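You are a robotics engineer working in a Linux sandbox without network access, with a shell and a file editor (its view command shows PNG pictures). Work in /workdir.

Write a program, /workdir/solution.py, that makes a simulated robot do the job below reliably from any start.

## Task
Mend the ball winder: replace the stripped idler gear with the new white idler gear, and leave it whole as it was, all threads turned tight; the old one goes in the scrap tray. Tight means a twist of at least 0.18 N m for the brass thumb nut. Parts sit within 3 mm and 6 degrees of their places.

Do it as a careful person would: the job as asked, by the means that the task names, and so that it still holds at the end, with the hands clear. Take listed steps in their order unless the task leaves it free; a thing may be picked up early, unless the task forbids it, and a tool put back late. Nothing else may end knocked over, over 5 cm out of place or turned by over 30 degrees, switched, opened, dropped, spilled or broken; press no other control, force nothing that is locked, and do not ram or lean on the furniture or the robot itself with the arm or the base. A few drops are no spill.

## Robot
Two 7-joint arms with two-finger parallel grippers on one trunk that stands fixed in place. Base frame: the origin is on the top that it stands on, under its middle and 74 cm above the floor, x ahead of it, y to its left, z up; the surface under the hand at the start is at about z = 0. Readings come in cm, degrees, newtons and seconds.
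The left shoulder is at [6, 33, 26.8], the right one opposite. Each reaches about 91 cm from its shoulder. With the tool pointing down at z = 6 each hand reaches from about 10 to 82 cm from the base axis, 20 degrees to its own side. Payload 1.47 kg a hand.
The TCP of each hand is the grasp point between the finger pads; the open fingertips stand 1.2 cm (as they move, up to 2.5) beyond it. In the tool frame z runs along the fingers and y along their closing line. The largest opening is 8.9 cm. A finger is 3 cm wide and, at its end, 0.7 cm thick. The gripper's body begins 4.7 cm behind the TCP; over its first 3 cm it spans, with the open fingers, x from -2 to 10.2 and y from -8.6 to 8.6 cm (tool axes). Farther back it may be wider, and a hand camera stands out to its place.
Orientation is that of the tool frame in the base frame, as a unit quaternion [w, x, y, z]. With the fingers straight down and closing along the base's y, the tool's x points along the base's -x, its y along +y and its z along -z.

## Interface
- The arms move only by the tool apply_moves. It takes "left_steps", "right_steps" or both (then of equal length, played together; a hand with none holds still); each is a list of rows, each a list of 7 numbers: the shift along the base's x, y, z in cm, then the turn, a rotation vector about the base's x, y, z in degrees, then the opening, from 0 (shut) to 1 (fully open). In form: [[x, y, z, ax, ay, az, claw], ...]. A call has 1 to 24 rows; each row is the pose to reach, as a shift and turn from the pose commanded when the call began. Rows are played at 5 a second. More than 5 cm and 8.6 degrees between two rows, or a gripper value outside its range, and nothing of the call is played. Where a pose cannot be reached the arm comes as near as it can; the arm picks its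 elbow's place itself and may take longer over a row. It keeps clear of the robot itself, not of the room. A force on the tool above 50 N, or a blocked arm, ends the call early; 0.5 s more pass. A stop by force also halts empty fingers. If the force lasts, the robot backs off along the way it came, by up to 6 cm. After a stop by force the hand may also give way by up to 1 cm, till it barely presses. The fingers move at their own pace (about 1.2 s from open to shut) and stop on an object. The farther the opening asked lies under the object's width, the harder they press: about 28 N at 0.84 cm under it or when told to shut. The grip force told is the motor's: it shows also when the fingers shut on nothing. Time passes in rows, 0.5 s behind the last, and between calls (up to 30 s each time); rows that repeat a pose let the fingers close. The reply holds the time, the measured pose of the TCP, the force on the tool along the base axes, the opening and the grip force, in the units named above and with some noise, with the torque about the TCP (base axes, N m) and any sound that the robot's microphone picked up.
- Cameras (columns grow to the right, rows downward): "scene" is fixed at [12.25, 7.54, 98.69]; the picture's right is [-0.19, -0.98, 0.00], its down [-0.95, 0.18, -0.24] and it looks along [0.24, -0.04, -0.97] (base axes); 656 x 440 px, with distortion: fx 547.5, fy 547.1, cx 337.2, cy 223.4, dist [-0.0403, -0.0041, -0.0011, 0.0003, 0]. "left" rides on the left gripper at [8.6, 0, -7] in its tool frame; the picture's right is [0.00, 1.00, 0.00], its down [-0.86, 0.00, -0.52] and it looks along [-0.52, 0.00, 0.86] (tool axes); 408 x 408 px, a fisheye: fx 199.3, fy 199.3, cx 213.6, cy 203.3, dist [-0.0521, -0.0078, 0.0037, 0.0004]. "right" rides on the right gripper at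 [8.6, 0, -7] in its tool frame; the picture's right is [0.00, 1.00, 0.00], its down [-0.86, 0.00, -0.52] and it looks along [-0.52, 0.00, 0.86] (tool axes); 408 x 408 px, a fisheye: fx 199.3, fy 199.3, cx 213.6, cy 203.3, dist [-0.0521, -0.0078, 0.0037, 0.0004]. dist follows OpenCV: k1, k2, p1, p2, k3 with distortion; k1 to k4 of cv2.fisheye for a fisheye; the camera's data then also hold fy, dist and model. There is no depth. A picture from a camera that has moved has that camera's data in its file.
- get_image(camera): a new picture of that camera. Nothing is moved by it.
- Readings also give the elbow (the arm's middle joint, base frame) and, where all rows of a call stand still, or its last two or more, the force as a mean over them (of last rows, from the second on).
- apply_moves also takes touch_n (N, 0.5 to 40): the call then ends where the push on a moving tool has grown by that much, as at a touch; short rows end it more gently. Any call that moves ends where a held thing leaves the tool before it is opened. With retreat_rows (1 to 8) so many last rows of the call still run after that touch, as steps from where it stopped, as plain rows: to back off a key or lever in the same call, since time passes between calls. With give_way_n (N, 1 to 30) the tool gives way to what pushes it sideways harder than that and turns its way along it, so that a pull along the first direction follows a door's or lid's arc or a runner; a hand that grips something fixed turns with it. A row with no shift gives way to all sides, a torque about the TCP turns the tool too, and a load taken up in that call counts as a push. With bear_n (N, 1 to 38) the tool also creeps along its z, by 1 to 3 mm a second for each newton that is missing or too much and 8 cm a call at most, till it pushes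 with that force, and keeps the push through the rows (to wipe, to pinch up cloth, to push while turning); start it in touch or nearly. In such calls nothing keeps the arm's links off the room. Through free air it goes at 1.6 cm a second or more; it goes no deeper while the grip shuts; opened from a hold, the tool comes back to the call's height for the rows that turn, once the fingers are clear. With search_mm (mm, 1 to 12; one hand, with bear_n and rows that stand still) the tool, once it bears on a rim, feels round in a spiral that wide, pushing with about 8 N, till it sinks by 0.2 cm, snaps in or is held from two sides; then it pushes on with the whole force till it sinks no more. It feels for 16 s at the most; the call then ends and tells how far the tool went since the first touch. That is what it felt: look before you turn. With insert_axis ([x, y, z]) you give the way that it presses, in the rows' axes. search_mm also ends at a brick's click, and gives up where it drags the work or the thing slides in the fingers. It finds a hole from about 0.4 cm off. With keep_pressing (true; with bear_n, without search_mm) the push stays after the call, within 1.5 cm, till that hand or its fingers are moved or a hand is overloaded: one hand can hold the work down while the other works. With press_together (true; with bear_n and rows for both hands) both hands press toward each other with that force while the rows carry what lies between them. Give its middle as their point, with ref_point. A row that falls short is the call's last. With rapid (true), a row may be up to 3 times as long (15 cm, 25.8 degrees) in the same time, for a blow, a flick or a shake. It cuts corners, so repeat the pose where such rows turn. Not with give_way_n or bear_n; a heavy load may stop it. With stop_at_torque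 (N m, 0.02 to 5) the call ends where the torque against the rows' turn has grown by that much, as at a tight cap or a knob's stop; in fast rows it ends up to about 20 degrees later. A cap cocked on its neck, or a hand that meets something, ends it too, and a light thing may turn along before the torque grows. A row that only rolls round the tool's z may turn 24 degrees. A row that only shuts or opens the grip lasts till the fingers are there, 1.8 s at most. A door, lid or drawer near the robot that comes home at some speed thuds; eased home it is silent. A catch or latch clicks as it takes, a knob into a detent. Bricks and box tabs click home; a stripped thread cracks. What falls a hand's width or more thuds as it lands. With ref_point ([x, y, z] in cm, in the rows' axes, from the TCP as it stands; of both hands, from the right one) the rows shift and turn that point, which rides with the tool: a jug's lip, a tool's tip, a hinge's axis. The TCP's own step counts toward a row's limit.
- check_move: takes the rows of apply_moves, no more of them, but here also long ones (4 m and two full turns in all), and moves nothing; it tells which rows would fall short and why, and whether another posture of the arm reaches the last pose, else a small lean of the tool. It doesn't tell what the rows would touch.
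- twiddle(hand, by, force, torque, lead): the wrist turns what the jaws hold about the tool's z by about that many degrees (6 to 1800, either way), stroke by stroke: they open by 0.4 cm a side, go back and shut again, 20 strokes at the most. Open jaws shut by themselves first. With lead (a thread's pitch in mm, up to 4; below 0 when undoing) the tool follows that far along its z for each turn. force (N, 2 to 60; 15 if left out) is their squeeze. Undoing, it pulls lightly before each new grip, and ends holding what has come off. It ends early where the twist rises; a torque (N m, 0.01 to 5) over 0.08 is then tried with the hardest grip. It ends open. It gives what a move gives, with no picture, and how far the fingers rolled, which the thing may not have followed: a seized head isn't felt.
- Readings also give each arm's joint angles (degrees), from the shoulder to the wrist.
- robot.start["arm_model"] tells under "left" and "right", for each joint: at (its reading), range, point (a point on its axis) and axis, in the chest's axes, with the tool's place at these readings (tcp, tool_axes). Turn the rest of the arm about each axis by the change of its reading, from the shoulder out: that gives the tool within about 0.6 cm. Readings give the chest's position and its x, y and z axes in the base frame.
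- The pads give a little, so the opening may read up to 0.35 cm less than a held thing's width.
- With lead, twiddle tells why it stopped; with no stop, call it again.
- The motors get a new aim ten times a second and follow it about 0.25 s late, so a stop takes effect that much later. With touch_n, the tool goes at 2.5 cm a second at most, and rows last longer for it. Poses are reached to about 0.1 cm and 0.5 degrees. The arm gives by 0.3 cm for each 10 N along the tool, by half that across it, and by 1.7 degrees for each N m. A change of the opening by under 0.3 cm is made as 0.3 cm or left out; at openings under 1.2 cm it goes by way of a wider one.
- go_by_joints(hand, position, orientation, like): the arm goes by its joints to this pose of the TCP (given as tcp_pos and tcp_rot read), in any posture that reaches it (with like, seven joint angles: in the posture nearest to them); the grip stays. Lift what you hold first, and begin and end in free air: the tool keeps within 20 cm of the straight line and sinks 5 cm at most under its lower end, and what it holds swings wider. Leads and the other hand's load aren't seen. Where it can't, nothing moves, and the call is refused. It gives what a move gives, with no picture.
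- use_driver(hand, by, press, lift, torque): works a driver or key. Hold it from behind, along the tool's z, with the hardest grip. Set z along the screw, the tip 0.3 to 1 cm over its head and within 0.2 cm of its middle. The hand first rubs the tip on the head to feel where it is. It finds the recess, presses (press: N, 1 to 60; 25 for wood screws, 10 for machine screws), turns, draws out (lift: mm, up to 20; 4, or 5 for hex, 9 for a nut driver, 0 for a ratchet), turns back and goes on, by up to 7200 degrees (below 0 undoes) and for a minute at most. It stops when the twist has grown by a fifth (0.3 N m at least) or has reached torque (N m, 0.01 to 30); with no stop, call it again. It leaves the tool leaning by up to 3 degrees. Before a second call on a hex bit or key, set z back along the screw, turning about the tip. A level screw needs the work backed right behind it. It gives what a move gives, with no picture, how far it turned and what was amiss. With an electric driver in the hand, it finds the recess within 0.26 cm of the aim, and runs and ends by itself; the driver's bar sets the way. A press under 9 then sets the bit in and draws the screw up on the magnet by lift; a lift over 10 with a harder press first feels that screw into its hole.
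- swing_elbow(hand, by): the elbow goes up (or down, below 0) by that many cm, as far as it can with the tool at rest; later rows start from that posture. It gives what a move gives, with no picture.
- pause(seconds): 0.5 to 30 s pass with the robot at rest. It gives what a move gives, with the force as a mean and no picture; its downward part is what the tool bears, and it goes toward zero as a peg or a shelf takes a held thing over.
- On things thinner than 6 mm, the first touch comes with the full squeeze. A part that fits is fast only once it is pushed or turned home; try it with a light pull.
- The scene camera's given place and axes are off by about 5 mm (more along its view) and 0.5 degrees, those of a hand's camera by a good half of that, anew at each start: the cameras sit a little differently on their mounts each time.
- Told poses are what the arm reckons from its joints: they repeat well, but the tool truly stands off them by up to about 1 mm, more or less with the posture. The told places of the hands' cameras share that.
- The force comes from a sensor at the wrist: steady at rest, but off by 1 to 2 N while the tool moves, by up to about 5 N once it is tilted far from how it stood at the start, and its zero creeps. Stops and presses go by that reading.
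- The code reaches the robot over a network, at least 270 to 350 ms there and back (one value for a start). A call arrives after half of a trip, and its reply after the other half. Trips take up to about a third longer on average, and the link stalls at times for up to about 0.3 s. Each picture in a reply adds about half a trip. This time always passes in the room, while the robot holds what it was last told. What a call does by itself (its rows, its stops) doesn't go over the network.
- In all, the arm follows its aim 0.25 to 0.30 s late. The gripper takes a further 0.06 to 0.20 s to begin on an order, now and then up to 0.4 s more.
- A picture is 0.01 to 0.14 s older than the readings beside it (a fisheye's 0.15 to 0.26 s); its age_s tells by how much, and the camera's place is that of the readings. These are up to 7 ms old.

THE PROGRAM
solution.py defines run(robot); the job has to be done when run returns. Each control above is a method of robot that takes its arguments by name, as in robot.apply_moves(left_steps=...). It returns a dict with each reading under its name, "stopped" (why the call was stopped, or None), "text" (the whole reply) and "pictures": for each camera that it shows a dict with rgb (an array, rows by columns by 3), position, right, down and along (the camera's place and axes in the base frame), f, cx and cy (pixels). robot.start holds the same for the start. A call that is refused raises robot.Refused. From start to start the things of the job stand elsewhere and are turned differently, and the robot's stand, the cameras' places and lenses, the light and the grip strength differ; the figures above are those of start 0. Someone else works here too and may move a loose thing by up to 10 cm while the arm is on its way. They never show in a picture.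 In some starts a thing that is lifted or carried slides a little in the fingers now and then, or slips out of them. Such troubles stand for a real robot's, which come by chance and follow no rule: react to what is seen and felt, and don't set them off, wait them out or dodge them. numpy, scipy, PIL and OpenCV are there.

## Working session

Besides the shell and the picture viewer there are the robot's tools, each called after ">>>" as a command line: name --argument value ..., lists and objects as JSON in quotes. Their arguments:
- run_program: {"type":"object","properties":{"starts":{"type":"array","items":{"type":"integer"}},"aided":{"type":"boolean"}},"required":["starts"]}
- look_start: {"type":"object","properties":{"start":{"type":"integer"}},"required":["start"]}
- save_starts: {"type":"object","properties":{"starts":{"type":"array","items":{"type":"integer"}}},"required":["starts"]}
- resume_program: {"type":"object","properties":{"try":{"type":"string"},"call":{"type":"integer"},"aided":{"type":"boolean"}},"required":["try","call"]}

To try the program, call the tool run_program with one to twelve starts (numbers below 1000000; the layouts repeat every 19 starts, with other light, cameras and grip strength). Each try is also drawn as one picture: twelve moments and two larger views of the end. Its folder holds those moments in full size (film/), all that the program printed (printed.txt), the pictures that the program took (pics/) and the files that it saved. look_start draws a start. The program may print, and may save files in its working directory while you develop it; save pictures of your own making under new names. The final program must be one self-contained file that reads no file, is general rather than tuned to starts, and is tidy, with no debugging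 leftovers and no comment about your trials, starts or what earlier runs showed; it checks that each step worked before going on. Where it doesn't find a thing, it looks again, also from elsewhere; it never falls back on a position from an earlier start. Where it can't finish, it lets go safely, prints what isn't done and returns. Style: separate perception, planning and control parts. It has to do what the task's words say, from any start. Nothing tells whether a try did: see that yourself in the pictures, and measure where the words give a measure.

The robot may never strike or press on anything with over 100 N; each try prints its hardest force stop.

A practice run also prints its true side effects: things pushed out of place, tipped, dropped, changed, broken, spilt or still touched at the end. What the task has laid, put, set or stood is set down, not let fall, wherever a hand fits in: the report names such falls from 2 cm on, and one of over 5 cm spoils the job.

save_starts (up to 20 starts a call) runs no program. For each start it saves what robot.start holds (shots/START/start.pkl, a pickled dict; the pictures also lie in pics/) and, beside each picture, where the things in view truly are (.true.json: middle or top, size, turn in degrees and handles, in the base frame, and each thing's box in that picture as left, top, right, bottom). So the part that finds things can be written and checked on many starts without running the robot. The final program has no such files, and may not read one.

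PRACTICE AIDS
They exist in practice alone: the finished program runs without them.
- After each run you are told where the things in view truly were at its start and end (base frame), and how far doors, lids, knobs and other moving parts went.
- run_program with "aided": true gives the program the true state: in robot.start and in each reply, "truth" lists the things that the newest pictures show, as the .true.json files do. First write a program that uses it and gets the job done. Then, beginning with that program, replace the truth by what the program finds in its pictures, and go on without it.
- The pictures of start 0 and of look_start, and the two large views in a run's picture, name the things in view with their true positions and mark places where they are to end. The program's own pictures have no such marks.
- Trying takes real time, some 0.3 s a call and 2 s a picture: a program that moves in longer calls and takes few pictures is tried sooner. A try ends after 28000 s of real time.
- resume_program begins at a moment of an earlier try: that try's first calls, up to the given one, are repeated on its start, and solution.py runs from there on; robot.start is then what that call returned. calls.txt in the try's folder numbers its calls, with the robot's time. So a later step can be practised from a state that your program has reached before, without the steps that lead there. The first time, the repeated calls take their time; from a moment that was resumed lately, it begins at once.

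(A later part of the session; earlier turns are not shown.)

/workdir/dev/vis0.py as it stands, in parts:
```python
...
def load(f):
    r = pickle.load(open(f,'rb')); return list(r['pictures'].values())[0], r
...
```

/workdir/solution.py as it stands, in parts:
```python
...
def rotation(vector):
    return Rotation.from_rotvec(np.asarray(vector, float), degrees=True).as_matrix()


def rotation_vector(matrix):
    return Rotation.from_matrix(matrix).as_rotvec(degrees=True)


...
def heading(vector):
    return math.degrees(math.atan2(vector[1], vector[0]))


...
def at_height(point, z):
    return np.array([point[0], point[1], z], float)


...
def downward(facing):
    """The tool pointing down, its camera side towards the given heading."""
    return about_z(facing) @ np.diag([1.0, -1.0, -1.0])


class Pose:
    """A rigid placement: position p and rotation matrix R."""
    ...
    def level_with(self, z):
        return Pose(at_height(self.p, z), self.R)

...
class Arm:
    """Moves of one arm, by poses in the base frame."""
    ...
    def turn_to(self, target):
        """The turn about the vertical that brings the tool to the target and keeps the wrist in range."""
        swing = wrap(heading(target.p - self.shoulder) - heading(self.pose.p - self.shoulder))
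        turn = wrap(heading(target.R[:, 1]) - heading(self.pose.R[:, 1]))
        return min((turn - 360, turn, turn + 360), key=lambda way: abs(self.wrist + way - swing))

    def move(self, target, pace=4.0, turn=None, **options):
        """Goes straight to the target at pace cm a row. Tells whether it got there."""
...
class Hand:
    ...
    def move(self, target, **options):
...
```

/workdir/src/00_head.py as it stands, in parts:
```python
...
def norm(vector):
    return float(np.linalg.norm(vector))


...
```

```bash
cd /workdir && cut -c1-900 runs/017_start0/reach.txt
```

```text
{'range': [[-175.0, 175.0], [-116.0, 118.0], [-175.0, 175.0], [-3.0, 181.0], [-175.0, 175.0], [-95.0, 178.0], [-175.0, 175.0]], 'point': [[6.0, -33.0, 0.0], [6.0, -33.0, 0.0], [-0.2, -39.9, 27.8], [3.8, -36.9, 29.4], [31.6, -15.6, 32.1], [31.6, -15.6, 32.1], [37.6, -10.9, 22.4]], 'tcp': [37.6, -10.9, 7.4]}
{'stopped': None, 'text': 'right hand would fall short: row 2, 3, 4, 5 (row 2: joint 2, 7 at its end (1 is at the shoulder); short by 1.9 cm and 43.0 degrees; no clear posture reaches the last pose from here; it does with the tool turned by [-8.0, 13.0, 0.0] degrees about the base axes)', 'right hand would fall short': 'row 2, 3, 4, 5 (row 2: joint 2, 7 at its end (1 is at the shoulder); short by 1.9 cm and 43.0 degrees; no clear posture reaches the last pose from here; it does with the tool turned by [-8.0, 13.0, 0.0] degrees about the base axes)', 'truth': [{'name': 'drive gear', 'centre': [35.5, 16.2, 4.2], 'size': [6.7, 6.7, 3.1], 'yaw': -90.0, 'tilt': 0, 'foot_top_z': [2.6, 5.7]}, {'name': 'white idler gear', 'centre': [39.5, -5.3, 2.0], 'size': [3.5, 3.5, 2.1], 'yaw': -89.0, 'tilt': 0, 'foot_top_z': [0.9, 3.0]}, {'name': 'gear cover', 'centre': [35.5, 12.0, 4.6], 'size': [23.6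, 5.4
{'stopped': None, 'text': 'right hand would fall short: row 2, 3, 4, 5 (row 2: joint 2, 7 at its end (1 is at the shoulder); short by 2.6 cm and 62.0 degrees; another posture of the arm reaches the last pose)', 'right hand would fall short': 'row 2, 3, 4, 5 (row 2: joint 2, 7 at its end (1 is at the shoulder); short by 2.6 cm and 62.0 degrees; another posture of the arm reaches the last pose)', 'truth': [{'name': 'drive gear', 'centre': [35.5, 16.2, 4.2], 'size': [6.7, 6.7, 3.1], 'yaw': -90.0, 'tilt': 0, 'foot_top_z': [2.6, 5.7]}, {'name': 'white idler gear', 'centre': [39.5, -5.3, 2.0], 'size': [3.5, 3.5, 2.1], 'yaw': -89.0, 'tilt': 0, 'foot_top_z': [0.9, 3.0]}, {'name': 'gear cover', 'centre': [35.5, 12.0, 4.6], 'size': [23.6, 5.4, 1.6], 'yaw': -90.0, 'tilt': 0, 'foot_top_z': [3.8, 5.4]}, {'name': 'brass thumb nut', 'centre': [35.5, 22.2, 6.2], 'size': [2.6, 2.6, 1.6], 'yaw': -90.0, 't
{'stopped': None, 'text': 'right hand would fall short: row 3, 4, 5 (row 3: joint 2, 7 at its end (1 is at the shoulder); short by 1.0 cm and 23.0 degrees; another posture of the arm reaches the last pose)', 'right hand would fall short': 'row 3, 4, 5 (row 3: joint 2, 7 at its end (1 is at the shoulder); short by 1.0 cm and 23.0 degrees; another posture of the arm reaches the last pose)', 'truth': [{'name': 'drive gear', 'centre': [35.5, 16.2, 4.2], 'size': [6.7, 6.7, 3.1], 'yaw': -90.0, 'tilt': 0, 'foot_top_z': [2.6, 5.7]}, {'name': 'white idler gear', 'centre': [39.5, -5.3, 2.0], 'size': [3.5, 3.5, 2.1], 'yaw': -89.0, 'tilt': 0, 'foot_top_z': [0.9, 3.0]}, {'name': 'gear cover', 'centre': [35.5, 12.0, 4.6], 'size': [23.6, 5.4, 1.6], 'yaw': -90.0, 'tilt': 0, 'foot_top_z': [3.8, 5.4]}, {'name': 'brass thumb nut', 'centre': [35.5, 22.2, 6.2], 'size': [2.6, 2.6, 1.6], 'yaw': -90.0, 'tilt':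 
[ 25. -33.   4.] -35 xxxxx....xx toolz.bearing -0.57
[ 25. -33.   4.] 30 xxxxxxxx... toolz.bearing 0.5
[ 25. -33.   4.] 45 xxxxxxx.... toolz.bearing 0.71
[ 25. -33.   4.] 65 xxxxxxxx... toolz.bearing 0.91
[ 25. -33.   4.] 85 xxxxxxxx... toolz.bearing 1.0
[35. 12.  4.] -35 xxxxxxxx... toolz.bearing -0.57
[35. 12.  4.] 30 xxxx.....xx toolz.bearing 0.5
[35. 12.  4.] 45 xxxx.....xx toolz.bearing 0.71
[35. 12.  4.] 65 xxxx.....xx toolz.bearing 0.91
[35. 12.  4.] 85 xxxx.....xx toolz.bearing 1.0
[45. 20.  4.] -35 xxxxxxxxxxx toolz.bearing -0.57
[45. 20.  4.] 30 xxxxxxxxxxx toolz.bearing 0.5
[45. 20.  4.] 45 xxxxxxxxxxx toolz.bearing 0.71
[45. 20.  4.] 65 xxxxxxxxxxx toolz.bearing 0.91
[45. 20.  4.] 85 xxxxxxxxxxx toolz.bearing 1.0
[ 45. -25.   4.] -35 xxxxx...... toolz.bearing -0.57
[ 45. -25.   4.] 30 xxxxx...... toolz.bearing 0.5
[ 45. -25.   4.] 45 xxxxx...... toolz.bearing 0.71
[ 45. -25.   4.] 65 xxxxx...... toolz.bearing 0.91
[ 45. -25.   4.] 85 xxxxx...... toolz.bearing 1.0
[22.  5.  4.] -35 .xx........ toolz.bearing -0.57
[22.  5.  4.] 30 xxx........ toolz.bearing 0.5
[22.  5.  4.] 45 xxx.......x toolz.bearing 0.71
[22.  5.  4.] 65 xxxx......x toolz.bearing 0.91
[22.  5.  4.] 85 xxxx......x toolz.bearing 1.0
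[ 30. -55.   4.] -35 xxxxxxx.... toolz.bearing -0.57
[ 30. -55.   4.] 30 xxxxxxx.... toolz.bearing 0.5
[ 30. -55.   4.] 45 xxxxxxx.... toolz.bearing 0.71
[ 30. -55.   4.] 65 xxxxxxx.... toolz.bearing 0.91
[ 30. -55.   4.] 85 xxxxxxx.... toolz.bearing 1.0
```

```bash
cd /workdir && cat > dev/e_reach.py <<'E'

def run(robot):
    f = open('reach.txt', 'w')
    arm = Arm(robot, 'right'); Arm(robot, 'left').move(Pose([32, 60, 33], downward(210)))
    for p in ([25, -33, 4], [35, 12, 4], [45, 18, 4], [45, -25, 4], [22, 5, 4], [22, -20, 4]):
        p = np.array(p, float); b = heading(p - arm.shoulder); out = {}; why = set()
        for rel in range(-150, 151, 50):
            hover = Pose(at_height(p, 20), downward(b + rel))
            try: arm.move(hover, turn=arm.turn_to(hover))
            except Setback: print('hover fails', p, rel, file=f)
            start = arm.pose
            for pitch in (-50, -30, 30, 45, 65, 85):
                target = Pose(p, downward(b + rel) @ rotation([0, pitch, 0]))
                rows = [[*map(float, np.r_[q.p - start.p, rotation_vector(q.R @ start.R.T)]), 1.0] for q in (target.level_with(14), target)]
                t = robot.check_move(right_steps=rows)['text']; ok = 'short' not in t
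                if not ok: why.add(t.split('(row')[1].split(';')[0][3:40])
                out[pitch] = out.get(pitch, '') + ('.' if ok else 'x')
        print(p, out, why, file=f)
E
cat src/*.py dev/e_reach.py > solution.py
```

```text
(no output)
```

>>> run_program --starts '[0]' --aided true

```text
start 0: the program ran to its end; ended at 222 s after 301 calls; force stops 0; side effects: none; picture: runs/018_start0/film.png
truly, at the start (base frame, cm): drive gear middle [35.5, 16.2, 4.2], turned -90.0 degrees; white idler gear middle [39.5, -5.3, 2.0], turned -89.0 degrees; gear cover middle [35.5, 12.0, 4.6], turned -90.0 degrees; brass thumb nut middle [35.5, 22.2, 6.2], turned -90.0 degrees; brass thumb nut middle [35.5, 1.8, 6.2], turned -90.0 degrees; winder crank middle [34.1, 16.2, 8.1], turned -90.0 degrees; winding cone middle [35.5, 7.8, 10.1], turned -90.0 degrees; stripped idler gear middle [35.5, 11.0, 3.7], turned -90.0 degrees; scrap tray top [44.5, -18.0, 1.3], turned -90.0 degrees; ball winder base middle [35.5, 12.0, 4.0], turned -90.0 degrees; brown project board middle [38.5, 12.0, 0.5], turned -90.0 degrees; scrap tray middle [44.5, -18.0, 1.9], turned -90.0 degrees; winder leaflet middle [67.5, 12.0, 13.3], turned -90.0 degrees
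truly, at the end (base frame, cm): drive gear middle [35.5, 16.2, 4.2], turned -90.0 degrees; cone pinion middle [35.5, 7.8, 4.2], turned -90.0 degrees; white idler gear middle [39.5, -5.3, 2.0], turned -89.0 degrees; gear cover middle [35.5, 12.0, 4.6], turned -90.0 degrees; brass thumb nut middle [35.5, 22.2, 6.2], turned -90.0 degrees; brass thumb nut middle [35.5, 1.8, 6.2], turned -90.0 degrees; winder crank middle [34.1, 16.2, 8.1], turned -90.0 degrees; winding cone middle [35.5, 7.8, 10.1], turned -90.0 degrees; stripped idler gear middle [35.5, 11.0, 3.7], turned -90.0 degrees; scrap tray top [44.5, -18.0, 1.3], turned -90.0 degrees; scrap tray middle [44.5, -18.0, 1.9], turned -90.0 degrees; yellow jumper middle [36.2, 73.6, 2.8], its own corners (two of the hem, then the upper outer ends) [[45.9, 72.3, 1.0], [27.7, 64.6, 0.8], [31.6, 72.0, 0.8], [35.7, 79.0, 0.9]], the middle of its top edge [37.7, 66.8, 0.6], 20% lying open; canvas basket middle [36.0, 73.4, 3.5], turned -90.0 degrees; ball winder base middle [35.5, 12.0, 4.0], turned -90.0 degrees; brown project board middle [38.5, 12.0, 0.5], turned -90.0 degrees
```

```bash
cd /workdir && cut -c1-400 runs/018_start0/reach.txt
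```

```text
[ 25. -33.   4.] {-50: 'x.....x', -30: 'x.....x', 30: '..xxx..', 45: '..xxx..', 65: '..xxx..', 85: '..xxx..'} {' joint 4 at its end (1 is at the shou', " the arm would meet the robot's body", ' joint 2, 4 at its end (1 is at the s'}
[35. 12.  4.] {-50: '..xxxx.', -30: '..xxxx.', 30: 'xx....x', 45: 'xxx...x', 65: 'xxx...x', 85: 'xxxx..x'} {' joint 1 at its end (1 is at the shou', ' joint 1, 7 at its end (1 is at the s', ' joint 5 at its end (1 is at the shou'}
hover fails [45. 18.  4.] -150
hover fails [45. 18.  4.] -100
hover fails [45. 18.  4.] -50
hover fails [45. 18.  4.] 0
hover fails [45. 18.  4.] 50
hover fails [45. 18.  4.] 100
hover fails [45. 18.  4.] 150
[45. 18.  4.] {-50: '.xxxxx.', -30: '.xxxxxx', 30: 'xxx..xx', 45: 'xxx..xx', 65: 'xxx..xx', 85: 'xxx..xx'} {' joint 1 at its end (1 is at the shou', ' joint 1, 7 at its end (1 is at the s', ' joint 7 at its end (1 is at the shou'}
[ 45. -25.   4.] {-50: '.......', -30: '.......', 30: '.......', 45: '.......', 65: '.......', 85: 'x..x...'} {" the arm would meet the robot's body", ' joint 5 at its end (1 is at the shou'}
[22.  5.  4.] {-50: '.......', -30: '.......', 30: 'x......', 45: 'x......', 65: 'xxx....', 85: 'xxxx...'} {' joint 1, 7 at its end (1 is at the s', " the arm would meet the robot's body", ' the arm would meet the other arm', ' joint 5 at its end (1 is at the shou', ' joint 1 at its end (1 is at the shou'}
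[ 22. -20.   4.] {-50: 'x.....x', -30: 'x.....x', 30: '..xxx..', 45: '..xxx..', 65: '...xx..', 85: '...x...'} {' joint 2, 4, 7 at its end (1 is at th', ' joint 2, 7 at its end (1 is at the s', ' joint 2, 4 at its end (1 is at the s', ' joint 4 at its end (1 is at the shou'}
```

```bash
cd /workdir && python3 - <<'E'
exec(open('/workdir/dev/lib.py').read())
st=pickle.load(open('shots/0/start.pkl','rb')); m=st['arm_model']
for s in m: print(s, np.round(m[s]['axis'],2).tolist(), m[s]['at'], np.round(m[s]['range']).tolist()[:2])
for run in ['015_start19','015_start20','015_start26']:
    J=[];P=[]
    for f in sorted(glob.glob(f'runs/{run}/p0*.pkl')):
        r=pickle.load(open(f,'rb'))['read']; J.append(r['right_joint angles']); P.append(np.r_[r['right_tcp_pos'],r['right_elbow']])
    J=np.array(J); print(run, J.min(0), J.max(0)); k=np.argmax(np.abs(J[:,0])); print(P[k], J[k])
# reach of things from either shoulder over the layouts
for k in range(19):
    T={}
    for f in glob.glob(f'shots/{k}/pics/*.true.json'):
        d=json.load(open(f)); d=d if isinstance(d,list) else d.get('things',d)
        for t in d:
            if 'centre' in t: T[t['name']]=np.array(t['centre'])
    c=T['ball winder base']; sh=np.array([6,33*np.sign(c[1])])
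    print(k, c[:2], [round(norm(T[n][:2]-sh)) for n in ('ball winder base','white idler gear','scrap tray') if n in T], end='; ')
E
```

```text
left [[0.0, 0.0, -1.0], [0.59, 0.81, 0.0], [0.36, -0.26, -0.89], [0.36, 0.93, -0.13], [-0.91, 0.38, 0.18], [0.38, 0.92, -0.0], [-0.0, 0.0, 1.0]] [35.89, -26.69, -16.44, 126.45, -7.42, 79.3, -157.48] [[-175.0, 175.0], [-116.0, 118.0]]
right [[0.0, 0.0, 1.0], [-0.74, 0.67, 0.0], [-0.21, -0.24, 0.95], [-0.61, 0.79, 0.06], [0.78, 0.61, -0.15], [-0.62, 0.79, -0.0], [-0.0, -0.0, -1.0]] [48.05, -18.43, -10.87, 116.51, -3.47, 81.65, -141.79] [[-175.0, 175.0], [-116.0, 118.0]]
015_start19 [   6.9  -13.7  -23.8   79.8  -36.3   29.1 -133.2] [ 73.1  47.1  45.9 151.9   4.8  64.3 144.1]
[ 27.41  27.02   6.82  13.21 -10.5   44.9 ] [73.1 42.4 -3.7 82.8  3.1 54.7 68.8]
015_start20 [ -33.7  -48.8  -36.   122.7  -31.6   24.7 -132.6] [ 23.7  12.9  55.8 173.   36.6  64.7  76.3]
[ 35.58 -27.56  18.5   -5.71 -21.09  51.49] [-33.7 -41.2  40.3 151.7  28.1  64.7  76.3]
015_start26 [  -1.4  -29.    -6.    83.7  -35.7   22.8 -131.7] [ 66.3  47.1  46.2 166.4  17.9  64.  145.1]
[ 27.54  25.96   6.87  14.8  -11.8   45.82] [66.3 40.3  4.6 86.6 -3.8 52.8 71.6]
0 [35.5 12. ] [36, 51, 64]; 1 [ 35.5 -28. ] [30, 37, 46]; 2 [35.5 12. ] [36, 52, 64]; 3 [ 35.5 -23. ] [31, 39, 37]; 4 [ 35.5 -28. ] [30, 38, 46]; 5 [35.5 12. ] [36, 46, 64]; 6 [35.5 12. ] [36, 53, 64]; 7 [35.5 12. ] [36, 46, 64]; 8 [35.5 12. ] [36, 52, 64]; 9 [ 30.5 -33. ] [24, 33, 39]; 10 [ 30.5 -33. ] [24, 37, 45]; 11 [35.5 12. ] [36, 53, 64]; 12 [ 35.5 -28. ] [30, 30, 46]; 13 [ 35.5 -23. ] [31, 38, 43]; 14 [ 35.5 -28. ] [30, 39, 46]; 15 [ 35.5 -33. ] [30, 40, 41]; 16 [35.5 12. ] [36, 52, 64]; 17 [35.5 12. ] [36, 56, 64]; 18 [30.5  7. ] [36, 46, 58]; 
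```

```bash
cd /workdir && grep -h -m2 "out of reach" runs/014_start24/log.txt runs/016_start*/log.txt | cut -c1-420; head -c 600 runs/018_start0/calls.txt; python3 - <<'E'
exec(open('/workdir/dev/lib.py').read())
for run in ['014_start24','016_start9']:
    out=[]
    for f in sorted(glob.glob(f'runs/{run}/p0*.pkl')):
        r=pickle.load(open(f,'rb'))['read']; out.append(np.r_[int(f[-8:-4]),r['right_tcp_pos'],r['right_joint angles']].round().astype(int).tolist())
    k=np.argmax([abs(o[4]) for o in out]); print(run, out[max(0,k-2):k+1], out[-1])
E
```

```text
#149 t=305 20 [  -1.45   10.6     0.     -0.15   -0.23 -156.31    0.46]  p=[34.85 16.39 18.51] h=-151.6 tl=[-0.19 -0.17] F=[0. 0. 0.] T=0.01 o=4.08 j7=175 right hand out of reach, approached as far as the arm can: row 9 (row 9: the arm would meet the robot's body; short by 0.6 cm and 9.0 degrees)
#170 t=354 20 [  -1.66   11.47    0.     -0.     -0.   -156.24    0.46]  p=[34.83 16.68 18.55] h=-150.9 tl=[0.11 0.03] F=[ 0.4 -0.2 -0.1] T=-0.01 o=4.08 j7=175 right hand out of reach, approached as far as the arm can: row 9 (row 9: the arm would meet the robot's body; short by 0.7 cm and 10.0 degrees)
#23 t=53 8 [ -7.99   2.06   0.02  28.1  -13.58 -48.64   0.  ]  p=[ 28.13 -30.32  15.43] h=43.2 tl=[20.27 18.52] F=[-0.1 -0.1 -0.5] T=0.01 o=3.43 j7=-12 right hand out of reach, approached as far as the arm can: row 8 (row 8: joint 2, 4 at its end (1 is at the shoulder); short by 0.5 cm and 3.0 degrees)
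#24 t=56 3 [-0.04  0.   -3.06 -0.22  0.21 -0.09  0.  ]  p=[ 27.37 -28.53  13.78] h=-5.7 tl=[20.44 -1.92] F=[ 0.   0.2 -0.4] T=0.00 o=3.48 j7=71 right hand out of reach, approached as far as the arm can: row 2 (row 2: joint 2, 4 at its end (1 is at the shoulder); short by 0.6 cm and 0.0 degrees)
#292 t=633 3 [ -0.38  -2.01  -0.     0.01  -0.01 -23.46   0.57]  p=[ 48.1  -61.96  28.8 ] h=97.3 tl=[ 0.34 -0.3 ] F=[ 0.2 -0.3 -0.1] T=-0.02 o=5.04 j7=50 right hand out of reach, approached as far as the arm can: row 3 (row 3: joint 5, 6 at its end (1 is at the shoulder); short by 0.7 cm and 7.0 degrees)
#23 t=53 8 [ -9.38   4.13  -0.04  41.34 -15.8  -39.63   0.  ]  p=[ 22.2  -33.36  17.34] h=52.1 tl=[22.43 28.6 ] F=[-0.2 -0.1 -0.5] T=-0.02 o=3.47 j7=-110 right hand out of reach, approached as far as the arm can: row 8 (row 8: the arm would meet the robot's body; short by 1.0 cm and 6.0 degrees)
#25 t=56 1 [0.   0.   2.85 0.   0.   0.   0.9 ]  p=[ 22.26 -33.36  17.15] h=52.5 tl=[22.5 28.6] F=[ 4.5 -2.1 -5.1] T=0.10 o=7.87 j7=-111 right hand out of reach, approached as far as the arm can: row 1 (row 1: the arm would meet the robot's body; short by 2.8 cm and 0.0 degrees)
1 2.8 s apply_moves
2 7.7 s apply_moves
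3 12.6 s apply_moves
4 13.8 s apply_moves
5 14.2 s check_move
6 14.5 s check_move
7 14.9 s check_move
8 15.2 s check_move
9 15.6 s check_move
10 15.9 s check_move
11 18.2 s apply_moves
12 18.6 s check_move
13 18.9 s check_move
14 19.3 s check_move
15 19.6 s check_move
16 20.0 s check_move
17 20.3 s check_move
18 22.6 s apply_moves
19 22.9 s check_move
20 23.3 s check_move
21 23.6 s check_move
22 24.0 s check_move
23 24.4 s check_move
24 24.7 s check_move
25 27.0 s apply_moves
26 27.3 s check_move
27 27.7 s check_move
28 28.0 s check_move
29 28.4 s check_014_start24 [[154, 34, 24, 18, 98, 48, -56, 72, 39, 79, -46], [157, 34, 24, 19, 104, 62, -78, 70, 60, 89, 127], [160, 35, -12, 18, 157, 31, -126, 141, 29, 61, -78]] [211, 35, 12, 19, 119, 62, -93, 100, 62, 88, 110]
016_start9 [[31, 31, -37, 18, -37, -49, 26, 160, 20, 67, -118], [34, 31, -37, 19, -75, -76, 51, 156, 49, 91, 33], [37, 31, -57, 19, -136, -84, 62, 139, 65, 103, 171]] [294, 36, -46, 11, 12, -19, -37, 154, -16, 42, 131]
```

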